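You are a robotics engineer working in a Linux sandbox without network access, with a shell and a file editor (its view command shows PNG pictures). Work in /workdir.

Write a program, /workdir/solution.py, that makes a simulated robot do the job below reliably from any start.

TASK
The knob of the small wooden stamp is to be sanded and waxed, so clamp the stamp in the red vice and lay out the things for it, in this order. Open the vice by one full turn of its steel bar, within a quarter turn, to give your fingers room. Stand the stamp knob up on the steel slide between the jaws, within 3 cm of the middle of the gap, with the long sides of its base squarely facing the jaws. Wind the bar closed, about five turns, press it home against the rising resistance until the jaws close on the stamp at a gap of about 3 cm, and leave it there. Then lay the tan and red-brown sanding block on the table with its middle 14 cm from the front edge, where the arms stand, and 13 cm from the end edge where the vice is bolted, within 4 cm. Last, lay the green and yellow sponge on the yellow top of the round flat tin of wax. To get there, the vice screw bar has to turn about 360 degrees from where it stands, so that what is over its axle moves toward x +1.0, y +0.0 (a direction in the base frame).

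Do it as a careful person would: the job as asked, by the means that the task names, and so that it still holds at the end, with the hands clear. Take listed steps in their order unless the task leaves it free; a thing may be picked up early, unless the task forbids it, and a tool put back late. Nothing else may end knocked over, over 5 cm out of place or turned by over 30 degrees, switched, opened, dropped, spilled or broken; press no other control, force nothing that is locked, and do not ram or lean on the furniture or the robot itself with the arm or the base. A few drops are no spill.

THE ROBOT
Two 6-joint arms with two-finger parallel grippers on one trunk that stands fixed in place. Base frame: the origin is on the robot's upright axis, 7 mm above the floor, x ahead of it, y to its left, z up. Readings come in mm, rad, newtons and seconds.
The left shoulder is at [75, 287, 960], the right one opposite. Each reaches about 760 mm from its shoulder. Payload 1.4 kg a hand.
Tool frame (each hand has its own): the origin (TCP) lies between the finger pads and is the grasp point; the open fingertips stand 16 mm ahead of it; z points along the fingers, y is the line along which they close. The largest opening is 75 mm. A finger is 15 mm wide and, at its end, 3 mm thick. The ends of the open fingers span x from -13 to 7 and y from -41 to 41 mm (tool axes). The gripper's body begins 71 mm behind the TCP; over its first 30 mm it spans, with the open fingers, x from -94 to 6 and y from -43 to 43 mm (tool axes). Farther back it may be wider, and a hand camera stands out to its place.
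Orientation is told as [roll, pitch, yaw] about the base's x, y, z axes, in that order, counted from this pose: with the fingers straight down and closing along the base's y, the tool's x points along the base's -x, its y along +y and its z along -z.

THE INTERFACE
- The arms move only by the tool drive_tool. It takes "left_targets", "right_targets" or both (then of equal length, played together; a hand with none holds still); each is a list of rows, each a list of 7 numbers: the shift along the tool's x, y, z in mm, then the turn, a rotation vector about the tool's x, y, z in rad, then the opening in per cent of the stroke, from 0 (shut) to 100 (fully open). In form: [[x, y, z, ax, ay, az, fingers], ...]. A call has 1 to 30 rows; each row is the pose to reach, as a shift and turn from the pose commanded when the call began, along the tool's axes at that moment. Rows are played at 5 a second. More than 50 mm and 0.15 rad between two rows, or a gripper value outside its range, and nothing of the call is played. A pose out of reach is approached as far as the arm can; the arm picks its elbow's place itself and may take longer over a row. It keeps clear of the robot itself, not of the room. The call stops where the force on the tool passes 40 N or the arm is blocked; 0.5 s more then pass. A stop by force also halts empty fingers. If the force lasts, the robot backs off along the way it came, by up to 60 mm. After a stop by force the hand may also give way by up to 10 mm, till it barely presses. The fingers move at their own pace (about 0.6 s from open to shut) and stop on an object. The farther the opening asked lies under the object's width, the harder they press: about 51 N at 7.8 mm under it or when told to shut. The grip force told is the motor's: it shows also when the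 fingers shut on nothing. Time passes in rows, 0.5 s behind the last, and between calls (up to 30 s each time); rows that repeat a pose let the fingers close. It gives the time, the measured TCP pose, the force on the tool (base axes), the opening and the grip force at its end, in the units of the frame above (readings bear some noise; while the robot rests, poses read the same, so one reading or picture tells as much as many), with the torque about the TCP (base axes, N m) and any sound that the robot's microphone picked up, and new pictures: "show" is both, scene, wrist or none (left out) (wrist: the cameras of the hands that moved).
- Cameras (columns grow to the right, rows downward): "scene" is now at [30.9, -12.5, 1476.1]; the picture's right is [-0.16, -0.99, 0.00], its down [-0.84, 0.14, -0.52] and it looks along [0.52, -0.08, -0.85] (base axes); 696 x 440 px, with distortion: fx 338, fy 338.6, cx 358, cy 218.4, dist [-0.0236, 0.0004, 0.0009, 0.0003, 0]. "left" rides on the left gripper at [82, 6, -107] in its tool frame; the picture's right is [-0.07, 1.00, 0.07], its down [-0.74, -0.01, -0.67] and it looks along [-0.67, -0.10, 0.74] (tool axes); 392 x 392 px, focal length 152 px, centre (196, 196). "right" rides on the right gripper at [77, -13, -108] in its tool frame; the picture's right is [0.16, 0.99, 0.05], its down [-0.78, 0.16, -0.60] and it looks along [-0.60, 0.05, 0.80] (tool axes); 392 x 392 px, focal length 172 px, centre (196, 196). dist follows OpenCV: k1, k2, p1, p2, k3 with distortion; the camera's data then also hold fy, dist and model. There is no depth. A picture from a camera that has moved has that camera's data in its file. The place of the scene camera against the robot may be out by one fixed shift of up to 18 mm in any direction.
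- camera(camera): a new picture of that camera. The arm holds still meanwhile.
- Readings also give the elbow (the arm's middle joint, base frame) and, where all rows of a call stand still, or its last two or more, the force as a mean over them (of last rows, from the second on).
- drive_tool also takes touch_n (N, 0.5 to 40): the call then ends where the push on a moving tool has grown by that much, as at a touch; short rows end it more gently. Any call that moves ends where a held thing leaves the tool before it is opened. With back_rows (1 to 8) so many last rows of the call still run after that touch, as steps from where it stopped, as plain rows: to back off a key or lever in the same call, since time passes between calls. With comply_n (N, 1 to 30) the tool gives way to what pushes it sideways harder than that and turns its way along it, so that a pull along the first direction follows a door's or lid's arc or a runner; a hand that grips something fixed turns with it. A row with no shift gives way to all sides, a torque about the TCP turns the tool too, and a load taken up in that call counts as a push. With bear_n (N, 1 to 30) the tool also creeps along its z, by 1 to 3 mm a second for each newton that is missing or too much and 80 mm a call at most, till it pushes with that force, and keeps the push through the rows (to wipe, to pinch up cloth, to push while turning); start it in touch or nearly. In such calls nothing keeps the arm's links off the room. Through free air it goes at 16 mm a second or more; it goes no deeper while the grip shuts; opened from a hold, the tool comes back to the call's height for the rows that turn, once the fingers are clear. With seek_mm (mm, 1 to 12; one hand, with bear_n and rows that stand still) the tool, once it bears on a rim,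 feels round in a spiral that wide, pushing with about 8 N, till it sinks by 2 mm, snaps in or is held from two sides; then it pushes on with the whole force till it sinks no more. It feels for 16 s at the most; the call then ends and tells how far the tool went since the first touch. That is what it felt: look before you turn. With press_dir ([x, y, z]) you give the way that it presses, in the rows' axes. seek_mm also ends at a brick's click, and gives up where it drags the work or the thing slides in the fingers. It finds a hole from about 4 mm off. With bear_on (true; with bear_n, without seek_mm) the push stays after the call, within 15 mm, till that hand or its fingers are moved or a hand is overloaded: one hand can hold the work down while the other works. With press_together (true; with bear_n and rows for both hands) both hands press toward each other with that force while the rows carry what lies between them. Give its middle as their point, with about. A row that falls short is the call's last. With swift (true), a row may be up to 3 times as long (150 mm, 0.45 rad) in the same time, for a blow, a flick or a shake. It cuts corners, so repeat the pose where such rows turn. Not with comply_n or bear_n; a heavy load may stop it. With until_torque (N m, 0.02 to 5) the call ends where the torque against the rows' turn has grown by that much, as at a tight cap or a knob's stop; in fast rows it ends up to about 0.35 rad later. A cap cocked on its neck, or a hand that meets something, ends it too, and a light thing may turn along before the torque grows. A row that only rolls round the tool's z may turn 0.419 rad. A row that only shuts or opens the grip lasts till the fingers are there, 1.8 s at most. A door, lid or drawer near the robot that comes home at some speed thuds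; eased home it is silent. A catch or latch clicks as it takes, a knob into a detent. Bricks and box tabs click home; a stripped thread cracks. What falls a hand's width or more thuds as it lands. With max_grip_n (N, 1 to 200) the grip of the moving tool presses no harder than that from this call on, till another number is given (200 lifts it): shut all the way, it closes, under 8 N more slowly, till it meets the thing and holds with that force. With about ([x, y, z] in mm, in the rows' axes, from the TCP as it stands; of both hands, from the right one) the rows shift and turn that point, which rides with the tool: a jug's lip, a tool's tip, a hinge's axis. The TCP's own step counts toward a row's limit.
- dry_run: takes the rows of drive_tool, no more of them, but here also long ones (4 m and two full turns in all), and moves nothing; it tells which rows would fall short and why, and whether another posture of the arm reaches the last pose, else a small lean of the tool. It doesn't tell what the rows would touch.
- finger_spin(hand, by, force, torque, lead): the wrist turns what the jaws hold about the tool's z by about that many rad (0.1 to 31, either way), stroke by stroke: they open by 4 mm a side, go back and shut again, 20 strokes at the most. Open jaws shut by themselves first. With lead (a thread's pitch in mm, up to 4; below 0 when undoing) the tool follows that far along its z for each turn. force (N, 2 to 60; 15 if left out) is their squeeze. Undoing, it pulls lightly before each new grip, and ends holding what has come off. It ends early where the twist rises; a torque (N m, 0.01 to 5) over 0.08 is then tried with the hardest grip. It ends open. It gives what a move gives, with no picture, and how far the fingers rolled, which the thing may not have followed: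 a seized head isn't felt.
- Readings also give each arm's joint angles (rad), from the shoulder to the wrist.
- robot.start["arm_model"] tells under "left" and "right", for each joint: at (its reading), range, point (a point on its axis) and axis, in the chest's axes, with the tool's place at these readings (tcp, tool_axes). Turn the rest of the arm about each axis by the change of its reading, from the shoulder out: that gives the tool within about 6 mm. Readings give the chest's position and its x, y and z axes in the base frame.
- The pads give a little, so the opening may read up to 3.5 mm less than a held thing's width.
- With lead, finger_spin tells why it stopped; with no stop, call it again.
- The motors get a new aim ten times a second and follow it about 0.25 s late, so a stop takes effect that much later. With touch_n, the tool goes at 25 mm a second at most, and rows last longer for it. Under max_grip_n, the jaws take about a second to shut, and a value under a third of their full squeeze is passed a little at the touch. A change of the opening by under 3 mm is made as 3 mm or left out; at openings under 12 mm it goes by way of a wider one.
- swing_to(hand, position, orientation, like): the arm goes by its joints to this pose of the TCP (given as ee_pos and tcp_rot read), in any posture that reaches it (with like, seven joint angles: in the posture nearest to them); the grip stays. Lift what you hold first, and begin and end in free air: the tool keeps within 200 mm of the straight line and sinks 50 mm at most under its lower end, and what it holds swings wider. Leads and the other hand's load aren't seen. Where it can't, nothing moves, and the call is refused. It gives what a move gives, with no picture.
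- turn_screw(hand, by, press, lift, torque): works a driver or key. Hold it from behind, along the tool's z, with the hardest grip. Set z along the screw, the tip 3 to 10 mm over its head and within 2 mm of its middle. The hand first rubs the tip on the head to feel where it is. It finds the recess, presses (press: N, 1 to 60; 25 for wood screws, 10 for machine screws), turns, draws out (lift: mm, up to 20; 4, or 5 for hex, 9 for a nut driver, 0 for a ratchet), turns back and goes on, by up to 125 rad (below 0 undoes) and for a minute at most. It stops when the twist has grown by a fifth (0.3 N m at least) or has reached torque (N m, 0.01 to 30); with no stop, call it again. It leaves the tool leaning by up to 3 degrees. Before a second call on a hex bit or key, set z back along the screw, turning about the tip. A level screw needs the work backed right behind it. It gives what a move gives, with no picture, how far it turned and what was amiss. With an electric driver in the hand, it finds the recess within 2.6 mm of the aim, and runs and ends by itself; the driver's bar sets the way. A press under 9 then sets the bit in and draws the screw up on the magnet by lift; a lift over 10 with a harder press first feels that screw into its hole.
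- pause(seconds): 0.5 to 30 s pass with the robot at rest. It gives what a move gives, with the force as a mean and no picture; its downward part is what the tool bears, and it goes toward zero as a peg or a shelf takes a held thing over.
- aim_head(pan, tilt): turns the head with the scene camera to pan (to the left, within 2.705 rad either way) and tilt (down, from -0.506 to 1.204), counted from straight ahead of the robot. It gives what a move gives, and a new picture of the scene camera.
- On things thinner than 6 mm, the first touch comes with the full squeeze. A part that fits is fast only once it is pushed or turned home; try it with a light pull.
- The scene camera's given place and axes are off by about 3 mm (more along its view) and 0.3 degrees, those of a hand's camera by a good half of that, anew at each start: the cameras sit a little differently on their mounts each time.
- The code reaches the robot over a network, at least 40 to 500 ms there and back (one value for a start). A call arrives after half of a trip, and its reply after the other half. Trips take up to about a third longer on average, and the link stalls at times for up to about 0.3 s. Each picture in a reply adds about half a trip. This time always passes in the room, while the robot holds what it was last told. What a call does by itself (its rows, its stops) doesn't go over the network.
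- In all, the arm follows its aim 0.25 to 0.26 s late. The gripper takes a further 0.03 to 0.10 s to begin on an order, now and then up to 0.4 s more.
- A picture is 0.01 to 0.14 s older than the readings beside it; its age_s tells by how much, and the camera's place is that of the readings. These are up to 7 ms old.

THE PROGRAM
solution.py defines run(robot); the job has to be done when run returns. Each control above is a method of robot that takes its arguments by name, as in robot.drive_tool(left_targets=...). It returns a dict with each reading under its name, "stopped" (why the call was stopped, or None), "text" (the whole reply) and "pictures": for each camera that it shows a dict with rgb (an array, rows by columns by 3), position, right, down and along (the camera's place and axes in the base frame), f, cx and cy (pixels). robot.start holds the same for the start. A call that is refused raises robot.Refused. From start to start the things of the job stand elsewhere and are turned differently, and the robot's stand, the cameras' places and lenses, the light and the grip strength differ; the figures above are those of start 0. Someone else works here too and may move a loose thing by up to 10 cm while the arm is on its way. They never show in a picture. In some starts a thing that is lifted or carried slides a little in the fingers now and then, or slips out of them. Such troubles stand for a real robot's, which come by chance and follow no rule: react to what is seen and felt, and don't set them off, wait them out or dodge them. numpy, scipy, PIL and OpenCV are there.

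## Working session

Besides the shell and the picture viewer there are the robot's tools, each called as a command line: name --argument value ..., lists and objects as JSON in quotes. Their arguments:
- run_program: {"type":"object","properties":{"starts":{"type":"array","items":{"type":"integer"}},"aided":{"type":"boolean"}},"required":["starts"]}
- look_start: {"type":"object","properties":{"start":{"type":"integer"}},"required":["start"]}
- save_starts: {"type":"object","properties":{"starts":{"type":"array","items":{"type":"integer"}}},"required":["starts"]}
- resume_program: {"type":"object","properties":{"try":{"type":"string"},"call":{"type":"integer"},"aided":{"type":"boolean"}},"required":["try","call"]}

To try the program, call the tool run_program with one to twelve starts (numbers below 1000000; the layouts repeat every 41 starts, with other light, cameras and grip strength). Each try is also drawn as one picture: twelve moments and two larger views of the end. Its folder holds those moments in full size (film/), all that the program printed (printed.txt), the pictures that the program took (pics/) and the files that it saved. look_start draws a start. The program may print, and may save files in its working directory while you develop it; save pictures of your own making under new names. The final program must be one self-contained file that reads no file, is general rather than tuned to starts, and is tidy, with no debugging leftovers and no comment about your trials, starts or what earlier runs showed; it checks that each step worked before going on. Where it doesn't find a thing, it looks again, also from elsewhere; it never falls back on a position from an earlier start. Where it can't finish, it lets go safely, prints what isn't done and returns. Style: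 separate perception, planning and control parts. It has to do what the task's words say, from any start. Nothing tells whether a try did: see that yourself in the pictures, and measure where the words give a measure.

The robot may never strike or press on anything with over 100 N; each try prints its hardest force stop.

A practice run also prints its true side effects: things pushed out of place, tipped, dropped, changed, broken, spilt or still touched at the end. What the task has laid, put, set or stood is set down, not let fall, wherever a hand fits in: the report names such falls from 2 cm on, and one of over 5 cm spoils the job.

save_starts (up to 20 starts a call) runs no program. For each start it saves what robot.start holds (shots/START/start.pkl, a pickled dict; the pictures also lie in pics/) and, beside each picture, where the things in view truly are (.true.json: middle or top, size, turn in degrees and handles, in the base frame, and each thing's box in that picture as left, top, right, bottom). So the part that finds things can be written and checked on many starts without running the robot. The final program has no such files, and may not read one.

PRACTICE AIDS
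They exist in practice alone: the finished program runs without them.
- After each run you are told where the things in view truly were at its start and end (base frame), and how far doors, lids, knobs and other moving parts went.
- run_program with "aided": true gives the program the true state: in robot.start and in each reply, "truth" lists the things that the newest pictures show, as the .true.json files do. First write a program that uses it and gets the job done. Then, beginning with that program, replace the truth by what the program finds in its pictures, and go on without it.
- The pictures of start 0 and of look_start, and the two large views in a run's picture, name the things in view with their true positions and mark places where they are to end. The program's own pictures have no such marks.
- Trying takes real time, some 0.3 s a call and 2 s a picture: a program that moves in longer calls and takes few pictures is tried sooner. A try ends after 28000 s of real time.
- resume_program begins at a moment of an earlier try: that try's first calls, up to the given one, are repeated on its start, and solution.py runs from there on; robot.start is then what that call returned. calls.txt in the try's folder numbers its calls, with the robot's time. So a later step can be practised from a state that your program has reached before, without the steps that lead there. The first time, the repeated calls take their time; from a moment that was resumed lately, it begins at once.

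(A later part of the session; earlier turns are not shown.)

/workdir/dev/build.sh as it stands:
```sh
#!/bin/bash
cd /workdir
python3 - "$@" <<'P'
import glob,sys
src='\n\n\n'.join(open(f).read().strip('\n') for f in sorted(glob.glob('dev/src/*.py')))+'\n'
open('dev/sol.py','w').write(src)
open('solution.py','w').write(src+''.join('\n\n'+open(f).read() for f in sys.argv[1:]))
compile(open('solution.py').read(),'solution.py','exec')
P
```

View /workdir/runs/035_start233/film.png

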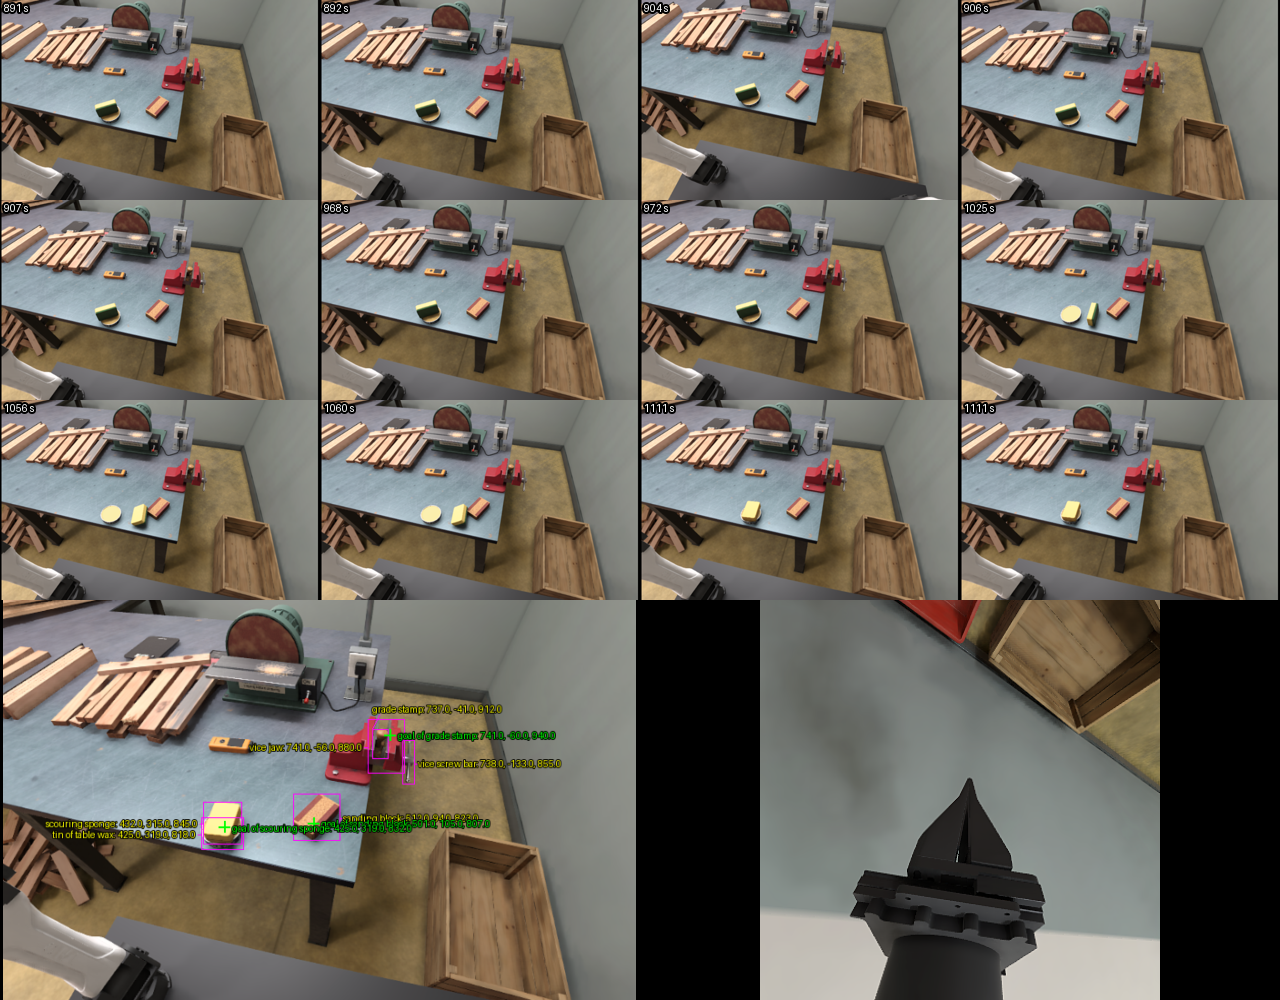

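```bash
cd /workdir && dev/build.sh && awk 'length>100{print FILENAME": "FNR}' solution.py; python3 - <<'E'
import ast,re,collections
src=open('solution.py').read(); t=ast.parse(src)
loads=collections.Counter()
for n in ast.walk(t):
    if isinstance(n,ast.Name) and isinstance(n.ctx,ast.Load): loads[n.id]+=1
    if isinstance(n,ast.Attribute) and isinstance(n.ctx,ast.Load): loads[n.attr]+=1
for n in ast.walk(t):
    if isinstance(n,(ast.FunctionDef,ast.ClassDef)) and not loads[n.name] and not n.name.startswith('__'): print('unused def',n.name)
    if isinstance(n,(ast.Import,ast.ImportFrom)):
        for a in n.names:
            if not loads[a.asname or a.name]: print('unused import',a.name)
    if isinstance(n,ast.Name) and isinstance(n.ctx,ast.Store) and not loads[n.id] and n.id!='_': print('unused name',n.id,n.lineno)
    if isinstance(n,ast.Attribute) and isinstance(n.ctx,ast.Store) and not loads[n.attr]: print('unused attr',n.attr,n.lineno)
    if isinstance(n,ast.FunctionDef):
        L={x.id for x in ast.walk(n) if isinstance(x,ast.Name) and isinstance(x.ctx,ast.Load)}
        S={x.id for x in ast.walk(n) if isinstance(x,ast.Name) and isinstance(x.ctx,ast.Store)}|{a.arg for a in n.args.args}
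        for s in S-L-{'_','self','cls'}: print('unused local',n.name,s)
print(len(src.splitlines()), re.findall(r'.*(?:print\(|open\(|truth|pickle).*',src))
E
cat dev/src/10_geometry.py dev/src/70_arm.py dev/src/72_winder.py dev/src/52_crank.py
```

```text
unused def run
unused name JAW_TOP 195
2300 ['def footprint(thing, z):', '    return space.distances(footprint(thing, thing.bounds()[2])).min()', '    return np.mean(space.distances(footprint(thing, work.vice.table_z + 10)) < 0) > 0.15', '        print("The job is done.")', '        print(f"Stopped: {trouble}.")', '            print(f"Not done: {\', \'.join(name for name, _ in steps)}.")']
"""Clamp the stamp in the vice, then lay out the sanding block and the sponge.

Parts: geometry, shapes, perception, planning, control, and the job itself.
Lengths are in mm and angles in rad, in the base frame unless said otherwise.
"""
import itertools
import math
import re
from contextlib import suppress
from dataclasses import dataclass, field, replace
from functools import lru_cache

import cv2
import numpy as np
from scipy.optimize import least_squares
from scipy.spatial import ConvexHull
from scipy.spatial.transform import Rotation


class Failure(Exception):
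    """A step of the job can't be done."""


# ======================================================================================
# Geometry
# ======================================================================================

DEG = math.pi / 180
UP = np.array([0.0, 0.0, 1.0])
FINGERS_DOWN = np.diag([-1.0, 1.0, -1.0])
norm = np.linalg.norm


def unit(v):
    return np.asarray(v, float) / norm(v)


def rot(vector):
    return cv2.Rodrigues(np.asarray(vector, float))[0]


def rotvec(R):
    return Rotation.from_matrix(R).as_rotvec()


def level(heading):
    """The horizontal unit vector with this heading."""
    return np.array([math.cos(heading), math.sin(heading), 0.0])


def heading_of(v):
    return math.atan2(v[1], v[0])


def apart(a, b):
    """The distance between two points, as seen from above."""
    return math.hypot(a[0] - b[0], a[1] - b[1])


def wrap(angle, period=2 * math.pi):
    return (angle + period / 2) % period - period / 2


def tool_axes(heading, lean, roll=0.0):
    """Axes of a tool that leans from straight down toward a heading, rolled about itself."""
    return rot(UP * heading) @ rot([0, -lean, 0]) @ FINGERS_DOWN @ rot(UP * roll)


class Kinematics:
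    """One arm. Joints: heading, shoulder, elbow, wrist pitch, wrist yaw, roll.

    Joint angles are always the motors' readings. `offset` and `shift`, found by
    calibration, lead from them to where the arm truly is. `drift` is what is still amiss
    about the present posture, as far as it has been seen.
    """

    STUB, UPPER, FORE, BEND, WRIST, HAND, CRANK = 20.0, 264.0, 252.2, 0.2402, 74.0, 166.4, 44.0
    LOW = np.array([-2.58, -1.535, 0.3, -1.535, -1.535, -2.059])
    HIGH = np.array([2.58, 2.059, 3.054, 1.535, 1.535, 2.059])

    def __init__(self, side):
        self.side = side
        self.sign = 1.0 if side == "left" else -1.0
        self.mount = np.array([60.0, 300.0 * self.sign, 960.0])
        self.offset = np.zeros(6)
        self.shift = np.zeros(3)
        self.drift = np.zeros(3)

    def angles(self, reply):
        a, s = reply[self.side + "_joint angles"], self.sign
        return np.array([-s * a[0], a[1], a[3], a[4], s * (a[5] - math.pi / 2), -s * a[6]])

    def links(self, q):
        """Places of shoulder, elbow, both wrist joints and the TCP, and the tool's axes."""
        q = q + self.offset
        out = level(q[0])
        pitch = q[1] + q[2] + q[3]
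        points = [self.mount + self.shift + self.drift + self.STUB * out]
        for length, a in ((self.UPPER, q[1]), (self.FORE, q[1] + q[2] - self.BEND),
                          (self.WRIST, pitch)):
            points.append(points[-1] + length * (math.sin(a) * out + math.cos(a) * UP))
        R = rot(UP * q[0]) @ rot([0, pitch, 0]) @ rot([-q[4], 0, 0]) @ rot(UP * q[5])
        points.append(points[-1] + R @ [self.CRANK, 0, self.HAND])
        return np.array(points), R

    def pose(self, q):
        points, R = self.links(q)
        return points[-1], R

    def solve(self, p, R):
        """Joint angles for a tool pose, and the reach that is left over (mm)."""
        z = R[:, 2]
        wrist = p - self.HAND * z - self.CRANK * R[:, 0] - self.mount - self.shift - self.drift
        heading = heading_of(wrist)
        out = level(heading)
        yaw = math.asin(max(-1.0, min(1.0, z[1] * out[0] - z[0] * out[1])))
        pitch = math.atan2(z @ out, z[2]) % (2 * math.pi)
        r = wrist @ out - self.STUB - self.WRIST * math.sin(pitch)
        h = wrist[2] - self.WRIST * math.cos(pitch)
        a, b, span = self.UPPER, self.FORE, math.hypot(r, h)
        bend = math.acos(max(-1.0, min(0.99, (span ** 2 - a * a - b * b) / (2 * a * b))))
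        shoulder = math.atan2(r, h) - math.atan2(b * math.sin(bend), a + b * math.cos(bend))
        elbow = bend + self.BEND
        unrolled = out * math.cos(pitch) - UP * math.sin(pitch)
        roll = math.atan2(-unrolled @ R[:, 1], unrolled @ R[:, 0])
        q = np.array([heading, shoulder, elbow, pitch - shoulder - elbow, yaw, roll])
        return q - self.offset, a + b - span

    def reach(self, p, R, spare=10.0, margin=0.1):
        """Joint angles for a tool pose, or None if it isn't comfortably in range."""
        q, left = self.solve(p, R)
        inside = (q > self.LOW + margin).all() and (q < self.HIGH - margin).all()
        return q if inside and left >= spare else None
# ======================================================================================
# Control: one arm
# ======================================================================================

class Link:
    """The robot, and the newest of all that it has replied."""

    def __init__(self, robot):
        self.robot, self.reply = robot, robot.start

    def call(self, control, **arguments):
        self.reply = {**self.reply, **getattr(self.robot, control)(**arguments)}
        return self.reply


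class Arm:
    """Drives a soft arm: keeps track of what it was told, and corrects by what it reads."""

    STIFFNESS = np.array([80, 80, 80, 10, 10, 10]) * 1e3    # N mm / rad
    SHOULDER_LAG = 0.014        # how far friction holds the shoulder behind its aim

    def __init__(self, link, side):
        self.link, self.side = link, side
        self.model, self.motors = Kinematics(side), Kinematics(side)
        self.opening = STROKE
        self.aim = self.q

    @property
    def q(self):
        return self.model.angles(self.link.reply)

    @property
    def pose(self):
        return self.model.pose(self.q)

    @property
    def width(self):
        return self.link.reply[self.side + "_gripper_width"]

    def resync(self, q):
        """Command a near posture outright, as rows count from a command that can't be read."""
        p, R = self.motors.pose(q)
        turn = Rotation.from_matrix(R @ FINGERS_DOWN).as_euler("xyz")
        self.aim = q
        with suppress(self.link.robot.Refused):
            self.link.call("swing_to", hand=self.side, position=p.tolist(),
                           orientation=turn.tolist(),
                           like=list(self.link.reply[self.side + "_joint angles"]))

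    def play(self, postures, step=35.0, **options):
        """Pass through postures, `step` mm a row. False if the robot stopped short."""
        path, last = [], self.aim
        for q in postures:
            q = np.clip(q, self.model.LOW + 0.01, self.model.HIGH - 0.01)
            fine = [self.motors.pose(x) for x in np.linspace(last, q, 6)]
            rows = 5 * max(max(norm(b[0] - a[0]) / step, norm(rotvec(a[1].T @ b[1])) / 0.125)
                           for a, b in zip(fine, fine[1:]))
            path += list(np.linspace(last, q, int(rows) + 2)[1:])
            last = q
        while path:
            (p0, R0), leg, path = self.motors.pose(self.aim), path[:30], path[30:]
            rows = [np.r_[(p - p0) @ R0, rotvec(R0.T @ R), 100 * self.opening / STROKE].tolist()
                    for p, R in map(self.motors.pose, leg)]
            reply = self.link.call("drive_tool", **{self.side + "_targets": rows}, **options)
            short = re.search(r"as far as the arm can: rows? (\d+)", reply["text"])
            if reply["stopped"] or short:
                self.resync(self.q if reply["stopped"] else [self.aim, *leg][int(short[1]) - 1])
                return False
            self.aim = leg[-1]
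        return True

    def grip(self, opening, force=200.0):
        self.opening = float(np.clip(opening, 0, STROKE))
        self.play([self.aim] * 5, max_grip_n=force)

    def travel(self, goal, space):
        """Take the empty hand to a posture by a free way."""
        for _ in range(3):
            if self.play(plan_route(self.model, self.aim, goal, space, hand_balls(self.opening))):
                return
            if np.abs(self.aim - goal).max() < 0.15:
                return
            self.play([shifted(self.model, self.aim, 50 * UP)], step=15)
        raise Failure(f"the {self.side} arm is held up on its way")

    def nudge(self, goal, step=12.0):
        """Aim past a near posture by as much as the arm will trail its aim."""
        lead = np.clip(self.aim - self.q, -0.04, 0.04)
        if abs(goal[1] - self.q[1]) > 0.003:
            sense = np.sign(goal[1] - self.q[1])
            lead[1] = sense * max(sense * lead[1], self.SHOULDER_LAG)
        return self.play([goal + lead], step)

    def trim(self, goal):
        """Take out a small error of the tool's pose, sparing the shoulder, which sticks."""
        p1, R1 = self.model.pose(goal)

        def error(q):
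            p, R = self.model.pose(q)
            return np.r_[p - p1, 60 * rotvec(R @ R1.T)]

        J = np.array([(error(self.q + d) - error(self.q)) * 1e4 for d in np.eye(6) * 1e-4])
        damping = np.diag([20, 600, 80, 20, 20, 10]) ** 2
        self.play([self.aim - np.linalg.solve(J @ J.T + damping, J @ error(self.q))], step=12)

    def settle(self, goal, tolerance=2.0, tries=3):
        """Come to a near posture by short steps. Returns how far the tool is left from it."""
        def miss(q):
            return norm(self.pose[0] - self.model.pose(q)[0])

        if miss(goal) > 4 or np.abs(goal - self.q)[3:].max() > 0.04:
            for q in np.linspace(self.q, goal, int(miss(goal) / 20) + 2)[1:]:
                self.nudge(q)
        for _ in range(tries):
            if not tolerance < miss(goal) < 15:
                break
            self.trim(goal)
        return miss(goal)

    def give(self, q):
        """How far each joint yields to a newton at the fingertips, along each axis."""
        def tip(x):
            p, R = self.model.pose(x)
            return p + R @ FINGERTIP

        levers = np.array([(tip(q + d) - tip(q)) * 1e4 for d in np.eye(6) * 1e-4])
        return levers / self.STIFFNESS[:, None]

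    def push(self):
        """The force of the fingertips, reckoned from how far the arm trails its aim."""
        return np.linalg.lstsq(self.give(self.q), self.aim - self.q, rcond=None)[0]

    def bear(self, postures, force):
        """Pass through postures in which the fingertips touch, pushing with a force."""
        return self.play([q + self.give(q) @ force for q in postures], step=10)
# ======================================================================================
# Control: winding the vice
# ======================================================================================

class Winder:
    """Turns the bar stroke by stroke, and checks each stroke with the hand's camera."""

    OPEN, CLOSE = 1, -1
    PRESS, JAM = 5.0, 12.0      # N over the running force: on the stamp, and elsewhere

    def __init__(self, arm, senses, work):
        self.arm, self.senses, self.work, self.vice = arm, senses, work, work.vice
        self.crank = Crank(arm.model, work.vice)
        self.forces = [3.0] * 5
        self.home = False       # whether the jaws have been pressed onto the stamp

    def wind(self, sense, turn):
        """Turn the bar by an angle, or until it is home. Returns how far it went."""
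        arm, crank = self.arm, self.crank
        arm.grip(0)
        start = crank.posture(crank.stroke(sense, turn)[1], crank.CLEAR)
        arm.travel(shifted(arm.model, start, 50 * UP - 20 * self.vice.axes[:, 1]),
                   obstacles(self.work))
        arm.play([start])
        self.senses.look_anchored(arm.side)
        turned, misses = 0.0, 0
        while turn - turned > 20 * DEG and not self.home:
            went, resisted = self.stroke(sense, turn - turned)
            turned += went
            self.home = resisted and sense == self.CLOSE and self.vice.gap < Stamp.NOMINAL[1]
            misses += resisted or went < 10 * DEG
            if misses > 5 and not self.home:
                raise Failure("the bar doesn't follow the fingers")
        return turned

    def stroke(self, sense, turn):
        """One stroke. Returns how far the bar went, and whether it ended by resisting."""
        arm, crank, vice = self.arm, self.crank, self.vice
        spoke, first, last = crank.stroke(sense, turn)
        arc = np.linspace(crank.place(arm.q)[0], first, 5)[1:]
        arm.play([crank.posture(angle, crank.CLEAR) for angle in arc])
        arm.settle(crank.posture(first, crank.CLEAR), 4)
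        arm.settle(crank.posture(first, crank.DEPTH), 4, 1)
        near_stamp = sense == self.CLOSE and vice.gap < Stamp.NOMINAL[1] + 1
        resisted = self.push_round(sense, last, self.PRESS if near_stamp else self.JAM)
        expected = max(0.0, sense * (crank.pushed_to(arm.q, sense) - spoke))
        behind = np.clip(crank.place(arm.q)[0] - sense * 12 * DEG, -crank.farthest, crank.farthest)
        arm.play([crank.posture(behind, depth) for depth in (crank.DEPTH, crank.CLEAR)], step=20)
        vice.turn_bar(sense * expected)
        went = self.see_turn(sense, expected)
        vice.turn_bar(sense * (went - expected))
        return went, resisted

    def push_round(self, sense, last, limit):
        """Follow the circle up to an angle. Returns whether the bar resisted before that.

        The fingers hardly slide on the bar, so only the push round the circle may build up.
        """
        arm, crank, vice = self.arm, self.crank, self.vice
        for _ in range(45):
            (angle, radius, _), spoke = crank.place(arm.q), crank.pushed_to(arm.q, sense)
            axes = np.array([vice.spoke(spoke + sense * math.pi / 2), vice.spoke(spoke),
                             vice.axes[:, 1]])
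            force = axes @ arm.push()
            self.forces.append(force[0])
            extra = self.forces[-2:] - np.median(self.forces)
            left = sense * (last - angle)
            if extra.min() > limit:
                return True
            if left < 3 * DEG:
                break
            excess = (force - np.clip(force, (-1, -1, -1), (30, 1, 2))) @ axes
            lead = arm.aim - arm.q - arm.give(arm.q) @ excess
            ahead = angle + sense * min(left + 2 * DEG, (18 if extra[-1] < 3 else 9) * DEG)
            if not arm.play([crank.posture(ahead, crank.DEPTH, radius) + lead], step=12):
                break
        return False

    def bar_views(self):
        arm = self.arm
        yield self.senses.look_anchored(arm.side, trust=0.4)
        yield self.senses.look("scene")
        arm.play([shifted(arm.model, arm.aim, 20 * UP - 80 * self.vice.axes[:, 1])])
        yield self.senses.look(arm.side)

    def see_turn(self, sense, expected):
        """How far the bar has turned: as the fingers' way tells, unless the pictures deny it."""
        views = []
        for view in self.bar_views():
            views.append(view)
            angle, clarity = find_bar(views, self.vice)
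            short = wrap(sense * (self.vice.bar - angle), math.pi)
            if abs(short) < 20 * DEG:
                return expected
        went = expected - short % math.pi
        return went if clarity > 1.3 and went > -12 * DEG else expected
# ======================================================================================
# Planning: pushing the bar round with the shut fingers
# ======================================================================================

class Crank:
    """Fingertip poses about the vice's screw, told by angle, radius and depth.

    The depth is how far the fingertips reach past the middle of the bar. The hand
    lies on its side, so that the fingers' steep backs do the pushing. It works in
    strokes of under half a turn, on the half of the circle that faces the robot.
    """

    TIP = np.array([-3.0, 0.0, 16.0])
    FLANKS = np.array([(x, side * y, 16 - back) for back in range(70) for side in (-1, 1)
                       for x, y in ((7, 3 + back / 3), (-13, 3 + back / 3), (-13 - back, 3))])
    DEPTH, CLEAR = 16.0, -34.0
    STANCE = np.array([58, 84]) * DEG       # the fingers' slant to the bar's plane, and their lean
    RANGE = np.array([[12, 45], [80, 95]]) * DEG
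    RUN_UP = 16 * DEG
    LONGEST = 140 * DEG     # after half a turn, the bar would look as if it hadn't moved

    def __init__(self, arm, vice):
        self.arm, self.vice = arm, vice
        spare = min(arm.solve(*arm.pose(self.posture(end, self.DEPTH)))[1]
                    for end in (-106 * DEG, 106 * DEG))
        self.farthest = np.interp(spare, (20, 40), (106, 118)) * DEG    # from the front

    def posture(self, angle, depth, near_radius=None):
        """The posture that comes as near to the best stance as the arm's range allows."""
        vice, arm, balls = self.vice, self.arm, hand_balls(0)
        radius = 62 * math.cos(angle) ** 2 + 60 * vice.scale * math.sin(angle) ** 2
        if near_radius is not None:
            radius = np.clip(np.clip(radius, near_radius - 5, near_radius + 5), 52, 68)
        crossing = vice.hub + vice.spoke(angle) * radius

        def solve(stance, deep):
            R = tool_axes(vice.yaw + stance[0], stance[1], math.pi / 2)
            return arm.solve(crossing + vice.axes[:, 1] * deep - R @ self.TIP, R)

        def strain(stance):
            off = [(stance - self.STANCE) / (12 * DEG)]
            for deep in (self.DEPTH, self.CLEAR):
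                q, spare = solve(stance, deep)
                excess = np.r_[(14 - spare) / 2, (abs(q[4]) - 60 * DEG) / (10 * DEG),
                               (arm.LOW + 0.25 - q) / 0.05, (q - arm.HIGH + 0.25) / 0.05,
                               (q[2] - 2.55) / 0.15, (40 - ROBOT_DECK.arm_room(arm, q, balls)) / 4]
                off.append(np.maximum(excess, 0))
            return np.concatenate(off)

        starts = np.array(list(itertools.product(range(14, 58, 6), (70, 82)))) * DEG
        start = min(starts, key=lambda stance: norm(strain(stance)))
        q, spare = solve(least_squares(strain, start, bounds=self.RANGE, xtol=1e-4).x, depth)
        if spare < 3:
            raise Failure("the bar is out of the arm's reach")
        return q

    def polar(self, q, points):
        """Angles, radii and depths of points of the tool, in a posture."""
        p, R = self.arm.pose(q)
        u, depth, w = ((p + points @ R.T - self.vice.hub) @ self.vice.axes).T
        return np.arctan2(w, -u), np.hypot(u, w), depth

    def place(self, q):
        return self.polar(q, self.TIP)

    def pushed_to(self, q, sense):
        """The angle of the bar's end that lies against the fingers in a posture."""
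        angles, radii, depths = self.polar(q, self.FLANKS)
        beside = np.abs(depths) < np.abs(depths).min() + 2
        return sense * (sense * angles + 4 / radii)[beside].max()

    def touching(self, spoke, sense):
        """The fingertips' angle when they lie against the bar's end, as far as they can go."""
        angle = np.clip(spoke, -self.farthest, self.farthest)
        for _ in range(3):
            angle += spoke - self.pushed_to(self.posture(angle, self.DEPTH), sense)
            angle = np.clip(angle, -self.farthest, self.farthest)
        return angle

    def stroke(self, sense, turn):
        """For the next stroke: the angle of the end to push, and the fingers' first and last."""
        ahead = sense * (120 * DEG - self.farthest)
        spoke = wrap(self.vice.bar - ahead, math.pi) + ahead
        first = self.touching(spoke, sense) - sense * self.RUN_UP
        last = self.touching(spoke + sense * min(turn, self.LONGEST), sense)
        return spoke, np.clip(first, -self.farthest, self.farthest), last
```

```bash
cd /workdir && cat dev/src/20_shapes.py dev/src/34_find.py; sed -n 95,200p dev/src/50_space.py
```

```text
# ======================================================================================
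# Shapes: every thing is a list of convex parts, each given by its corners
# ======================================================================================

STROKE = 75.0                              # widest opening of the fingers
FINGERTIP = np.array([0.0, 0.0, 16.0])     # tool frame
HAND_CAMERA = np.array([83.0, 0.0, -110.0])


def box(xs, ys, zs):
    return np.array(list(itertools.product(xs, ys, zs)), float)


def prism(half_width, profile):
    return np.array([[x, y, z] for x in (-half_width, half_width) for y, z in profile], float)


def ring(radius, n):
    a = np.arange(n) * 2 * math.pi / n
    return radius * np.stack([np.cos(a), np.sin(a)], 1)


def lathe(profile, n=16):
    return np.array([[x, y, z] for radius, z in profile for x, y in ring(radius, n)])


def rod(a, b, radius, n=10):
    a, b = np.asarray(a, float), np.asarray(b, float)
    rim = ring(radius, n) @ np.linalg.svd((b - a)[None])[2][1:]
    return np.vstack([a + rim, b + rim])


DECK = box((-90, 166), (-425, 425), (824, 896))     # the plate that the arms stand on


def hand_parts(p, R, opening):
    """The two fingers and the gripper's body, a little oversize."""
    finger = np.vstack([box((-14, 8), (-2, 4), (18,)), box((-84, 9), (-2, 31), (-50, -71))])
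    finger[:, 1] += opening / 2
    parts = finger, finger * [1, -1, 1], box((-94, 9), (-52, 52), (-190, -66))
    return [p + part @ R.T for part in parts]


@dataclass
class Vice:
    """The vice, whose frame also serves the table it is bolted to.

    Its axes: u along the jaws, away from the table's front edge; v along the screw,
    from the bar toward the table; w up. The origin lies at table height under the
    fixed jaw's face. Local lengths are nominal; `scale` makes them true.
    """

    origin: np.ndarray
    yaw: float
    scale: float
    gap: float = 57.0       # between the jaws, nominal
    bar: float = 0.0        # how far the bar's front end is raised; raising it opens

    PITCH, AXLE, BAR_OUT, BAR_HALF = 6.0, 46.5, 72.3, 85.0
    SLIDE_TOP, JAW_TOP = 62.0, 124.0
    RED_PARTS = 6

    @property
    def axes(self):
        return rot(UP * self.yaw)

    @property
    def table_z(self):
        return self.origin[2]

    @property
    def hub(self):
        return self.world([0, -self.gap - self.BAR_OUT, self.AXLE])

    def world(self, local):
        return self.origin + self.scale * np.asarray(local, float) @ self.axes.T

    def local(self, points):
        return (points - self.origin) @ self.axes / self.scale

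    def spoke(self, angle):
        """The direction from the hub to a point raised by this angle from the front."""
        return self.axes @ [-math.cos(angle), 0, math.sin(angle)]

    def turn_bar(self, angle):
        self.bar += angle
        self.gap += angle * self.PITCH / (2 * math.pi)

    def parts(self):
        """The red castings, then the steel: two jaw plates, slide, hub and bar."""
        g = -self.gap
        foot = [[su * (66 + x), middle + sv * y, w] for su in (-1, 1)
                for sv, middle in ((-1, 11.3), (1, 103.2))
                for x, y in ring(18.4, 12)[:4] for w in (0, 12.2)]
        local = [
            foot,
            prism(37.8, [(11, 12.2), (116.8, 12.2), (115.6, 66.4), (52.3, 76.4), (11, 76.4)]),
            prism(37.8, [(11, 76.4), (52.3, 76.4), (36.2, 124.6), (11, 124.6)]),
            box((-70.5, 70.5), (8.6, 25.6), (97.3, 123.6)),
            box((-70.5, 70.5), (g - 8.6, g - 25.6), (97.3, 123.6)),
            prism(35.4, [(g - 8.1, 29.8), (g - 55.5, 29.8), (g - 55.8, 65.4),
                         (g - 32.8, 124.3), (g - 8.1, 124.3)]),
            box((-70.5, 70.5), (0, 8.6), (101.3, 123.3)),
            box((-70.5, 70.5), (g, g - 8.6), (101.3, 123.3)),
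            box((-21.5, 21.5), (11, g - 8.1), (27.8, 59.2)),
            lathe([(14.2, g - 55.5), (14.2, g - 86)], 12)[:, [0, 2, 1]] + [0, 0, self.AXLE],
        ]
        arm = self.spoke(self.bar) * self.BAR_HALF * self.scale
        return [self.world(part) for part in local] + [rod(self.hub - arm, self.hub + arm, 4.5)]
# ======================================================================================
# Perception: the table and the loose things on it
# ======================================================================================

def tinted(view, low, high, chroma=0.36):
    """Pixels that stand out from the table's colour, with a hue in this range."""
    return (ramp(view.chroma, chroma / 2, chroma) * ramp(view.hue, low - 10, low)
            * ramp(-view.hue, -high - 10, -high))


def wood(view):
    """Wood looks redder in deep shade, as between the vice's red jaws."""
    shade = ramp(-view.light, 0.8, 1.5)
    return tinted(view, 38 - 9 * shade, 66, 0.36 + 0.22 * shade)


def sandpaper(view):
    return tinted(view, 5, 30) * ramp(-view.chroma, -1.05, -0.8)


def cork_or_paper(view):
    return np.minimum(wood(view) + sandpaper(view), 1)


def green(view):
    return tinted(view, 112, 148)


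def green_or_foam(view):
    return tinted(view, 66, 148)


def wax_lid(view):
    return tinted(view, 54, 104, 0.24) * ramp(view.light, -0.7, -0.3)


def bare_table(view):
    return ramp(-view.chroma, -0.36, -0.24) * ramp(view.light, -0.9, -0.5)


# The colour by which each kind of thing is told, and how many of its first parts bear it.
MARKINGS = {Stamp: (wood, 3), Block: (cork_or_paper, 1), Sponge: (green_or_foam, 1),
            Tin: (wax_lid, 1)}


def table_grid(vice, us, vs):
    return vice.world(np.stack(np.broadcast_arrays(us[:, None], vs, 0), -1))


def table_colour(view, vice, solids):
    """The table's colour in a view, and at how many places it was seen."""
    points = table_grid(vice, np.arange(-330, 100, 12), np.arange(10, 450, 12))
    seen = view.sees(points, solids)
    colours = sample(view.smooth, view.project(points))[seen]
    return (np.median(colours, 0) + 1 if seen.any() else np.ones(3)), seen.sum()


def find_table_corner(view, vice):
    """Where the table's front edge (u) and end edge (v) lie in the vice's frame."""
    def edge(points, places):
        seen = view.sees(points, vice.parts())
        px = view.project(points)
        top = sample(view.score(bare_table), px) * np.exp(sample(np.float32(view.light), px))
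        both = seen[4:] & seen[:-4]
        rise = ((top[4:] - top[:-4]) * both).sum(1) / (both.sum(1) + 4)
        return places[2 + np.argmax(rise)] if rise.max() > 0.25 else None

    us, vs = np.arange(-520, -200, 2.0), np.arange(-60, 40, 2.0)
    front = edge(table_grid(vice, us, np.arange(15, 450, 8)), us)
    if front is None:
        return None
    end = edge(table_grid(vice, np.arange(front + 15, -100, 6), vs).swapaxes(0, 1), vs)
    return None if end is None else np.array([front, end])


class Matcher:
    """Tells how well a thing's silhouette is filled with its colour, and not ringed by it."""

    RING = 3

    def __init__(self, view, unknown):
        self.view, self.known = view, (1 - unknown).astype(np.float32)

    def match(self, thing, reach=0):
        """The best worth, from 0 to 1, within `reach` pixels, and the shift that gives it."""
        tint, coloured = MARKINGS[type(thing)]
        mask = silhouette(self.view, thing.parts()[:coloured])
        x, y, w, h = cv2.boundingRect(mask)
        if w == 0:
            return 0.0, np.zeros(2)
        inside = np.pad(mask[y:y + h, x:x + w], self.RING)
        pad = self.RING + reach
        crop = np.float32([[1, 0, pad - x], [0, 1, pad - y]])
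        colour, known = [cv2.warpAffine(image, crop, (w + 2 * pad, h + 2 * pad))
                         for image in (self.view.score(tint) * self.known, self.known)]

        def share(area):
            hit, seen = [cv2.matchTemplate(image, np.float32(area), cv2.TM_CCORR)
                         for image in (colour, known)]
            return hit / (0.85 * seen + 0.15 * area.sum())

        worth = share(inside) - share(grown(inside, self.RING) - inside)
        _, best, _, place = cv2.minMaxLoc(worth)
        return best, np.array(place, float) - reach

    def slide(self, thing, reach):
        """The thing, slid by up to `reach` mm to where it matches best, and the worth there."""
        pixels = reach * self.view.f[0] / norm(thing.middle - self.view.p)
        worth, shift = self.match(thing, int(min(pixels, 60)))
        middle = self.view.at_height(self.view.project(thing.middle) + shift, thing.middle[2])
        return worth, replace(thing, p=thing.p + middle - thing.middle)


def fit_thing(view, thing, blockers, shift, turn, size=0.0, frame=None, reaches=(5, 3, 2, 2)):
    """Refine a thing's pose and size, each as far as its spread allows.

    Shift and turn are told in `frame`, a point and axes, or else at the thing's middle.
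    """
    pivot, axes = frame or (thing.middle, np.eye(3))

    def changed(x):
        R = rot(axes @ x[3:6])
        return replace(thing, p=pivot + R @ (thing.p - pivot) + axes @ x[:3], R=R @ thing.R,
                       size=thing.size * (1 + x[6:]))

    colour, coloured = MARKINGS[type(thing)]
    fit = fit_shape(view, lambda x: changed(x).parts(), coloured, colour, np.zeros(9),
                    np.r_[shift, turn, size, size, size] + 1e-4, reaches, blockers, bleed=0.4)
    return changed(fit.x), fit


def buried(thing, solids):
    """How deep the core of a thing's first part would lie within other solids."""
    part = thing.parts()[0]
    core = 0.65 * part + 0.35 * part.mean(0)
    return -min((core @ planes[:, :3].T + planes[:, 3]).max(1).min()
                for planes in (ConvexHull(solid).equations for solid in solids))


def search(view, thing, vice, zone, blockers, unknown):
    """Search a zone of a picture for a thing that rests on the table, on any of its faces.

    Returns it as found, or None.
    """
    floor = vice.table_z
    kind, matcher = type(thing), Matcher(view, unknown)
    telltale = sandpaper if kind is Block else MARKINGS[kind][0]
    mark = view.score(telltale) * matcher.known * zone
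    blobs = cv2.GaussianBlur(mark, (0, 0), 5) - 0.8 * cv2.GaussianBlur(mark, (0, 0), 25)
    peaks = np.argwhere((blobs == cv2.dilate(blobs, np.ones((21, 21)))) & (blobs > 0.12))
    spots = [np.r_[view.at_height(peak[::-1], floor + thing.size[2] / 2)[:2], floor]
             for peak in sorted(peaks, key=lambda peak: -blobs[tuple(peak)])[:10]]
    best, best_worth = None, 0.55
    for doubt, posture in [(0, np.eye(3))] + [(0.08, turn) for turn in kind.TOPPLED]:
        turns = [rot(UP * yaw) @ posture for yaw in np.arange(0, 360 if doubt else 180, 15) * DEG]
        guesses = [max((matcher.slide(thing.resting(spot, R), 38) for R in turns),
                       key=lambda guess: guess[0]) for spot in spots]
        for _, guess in sorted(guesses, key=lambda guess: -guess[0])[:2]:
            found, fit = fit_thing(view, guess, blockers, (10, 10, 0), (0, 0, 0.3),
                                   kind.SIZE_SPREAD)
            worth = (matcher.match(found)[0] + fit.quality) / 2 - doubt
            worth -= 0.2 * ramp(buried(found, vice.parts()), 0, 5)
            if worth > best_worth and fit.matched > 15:
                best, best_worth = found, worth
    return best


def find_clutter(view, work, known):
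    """Boxes over all else that lies near the work: low over small things, high over large."""
    cell = 12.0
    us = np.arange(work.corner[0] + 2 * cell, 330, cell)
    vs = np.arange(work.corner[1] + 2 * cell, 720, cell)
    points = table_grid(work.vice, us, vs)
    rest, dark = 1 - grown(silhouette(view, known), 5), view.light < -0.7
    strange = cv2.morphologyEx(rest * (view.chroma > np.where(dark, 0.18, 0.3)), cv2.MORPH_OPEN,
                               np.ones((4, 4), np.uint8))
    strange |= grown(strange, 9) * dark * rest
    taken = view.sees(points) & (sample(strange, view.project(points)) > 0)
    _, labels, stats, _ = cv2.connectedComponentsWithStats(np.uint8(taken))
    boxes = []
    for u, row in zip(us, labels):
        for first, last in np.flatnonzero(np.diff(np.r_[0, row > 0, 0])).reshape(-1, 2):
            large = stats[row[first], cv2.CC_STAT_AREA] * cell ** 2 > 25000
            boxes.append([(u - cell / 2, u + cell / 2),
                          (vs[first] - cell / 2, vs[last - 1] + cell / 2),
                          (0, 150 if large else 40)])
    return boxes
    best, best_room = None, -np.inf
    for tucked, (first, last) in itertools.product((False, True), heights):
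        route = [shifted(arm, start, first * UP)] if first else []
        if tucked:
            route += [np.array([q[0], 0.0, 1.4, 1.1, 0.0, 0.0]) for q in (start, goal)]
        route += [shifted(arm, goal, last * UP), goal] if last else [goal]
        least = min(room(a, b) for a, b in zip([start] + route, route))
        if least >= wanted:
            return route
        if least > best_room:
            best, best_room = route, least
    if best_room < min(5.0, ends - 8.0):
        raise Failure(f"the {arm.side} arm has no clear way")
    return best


def rest_posture(arm, work_heading):
    """Out of the head camera's view of the work, and clear of the other arm."""
    away = 1.2 + max(0.0, arm.sign * work_heading)
    return np.array([arm.sign * min(away, 2.3), 0.15, 1.3, 1.3, 0.0, 0.0])


def viewing_posture(arm, target, bearing, dip, distance, turn, roll):
    """The posture in which the hand's camera sees a point from one side, or None."""
    R = tool_axes(bearing + turn, math.pi / 2 - dip - 8 * DEG, roll)
    sight = level(bearing) * math.cos(dip) - UP * math.sin(dip)
    q = arm.reach(target - distance * sight - R @ HAND_CAMERA, R, 20, 0.25)
    return q if q is not None and q[2] < 2.5 and -0.35 < sight @ R[:, 0] < 0.05 else None


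def plan_vice_views(arm, vice, space, count):
    """Postures, as unlike as can be, from which the hand's camera sees the whole vice."""
    target, balls, found = vice.world([0, 0, 60]), hand_balls(0), []
    for distance in (210, 270, 340, 390, 440, 500):
        if distance > 340 and len(found) > 6 * count:
            break
        for bearing, dip, turn, roll in itertools.product(
                vice.yaw + np.arange(-70, 71, 20) * DEG, (25 * DEG, 42 * DEG, 60 * DEG),
                (-20 * DEG, 0, 20 * DEG), (-0.7, 0, 0.7)):
            q = viewing_posture(arm, target, bearing, dip, distance, turn, roll)
            if q is not None and space.arm_room(arm, q, balls) > 55:
                found.append(q)
    if not found:
        return []
    spots = np.array(found) * [3, 2, 2, 1, 1.5, 0.7]
    chosen = [np.argmin(norm(spots - spots.mean(0), axis=1))]
    while len(chosen) < min(count, len(found)):
        chosen.append(np.argmax(norm(spots[:, None] - spots[chosen], axis=2).min(1)))
    return [found[i] for i in chosen]


def plan_gap_views(arms, vice, space):
    """Up to three (arm, posture) for looking in between the jaws, the flattest view first."""
    target, balls = vice.world([0, -vice.gap / 2, 95]), hand_balls(0)
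    ways = itertools.product(np.array([4, -6, 12]) * DEG, (180, 220, 280), (0, -0.35, 0.35), arms)
    ways = sorted(ways, key=lambda w: 4 * abs(w[0] - 4 * DEG) + w[1] / 100 + abs(w[2]))
    views = []
    for dip in np.array([16, 28, 40, 55]) * DEG:
        for bearing, distance, turn, arm in ways:
            q = viewing_posture(arm, target, vice.yaw + bearing, dip, distance, turn, 0)
            if q is not None and space.arm_room(arm, q, balls) > 28:
                views.append((arm, q))
                break
    return views[:3]


def plan_table_views(arm, work, space):
    """Postures from which the hand's camera looks over parts of the table."""
    found = []
    for target in (work.spot(300, 330), work.spot(150, 130)):
        heading = heading_of(target - arm.mount)
        R = tool_axes(heading, 15 * DEG)
        for back in (120, 200, 280, 40):
            q = arm.reach(target + 290 * UP - back * level(heading) - R @ HAND_CAMERA, R)
            if q is not None and space.arm_room(arm, q, hand_balls(STROKE)) > 40:
                found.append(q)
                break
    return found
```

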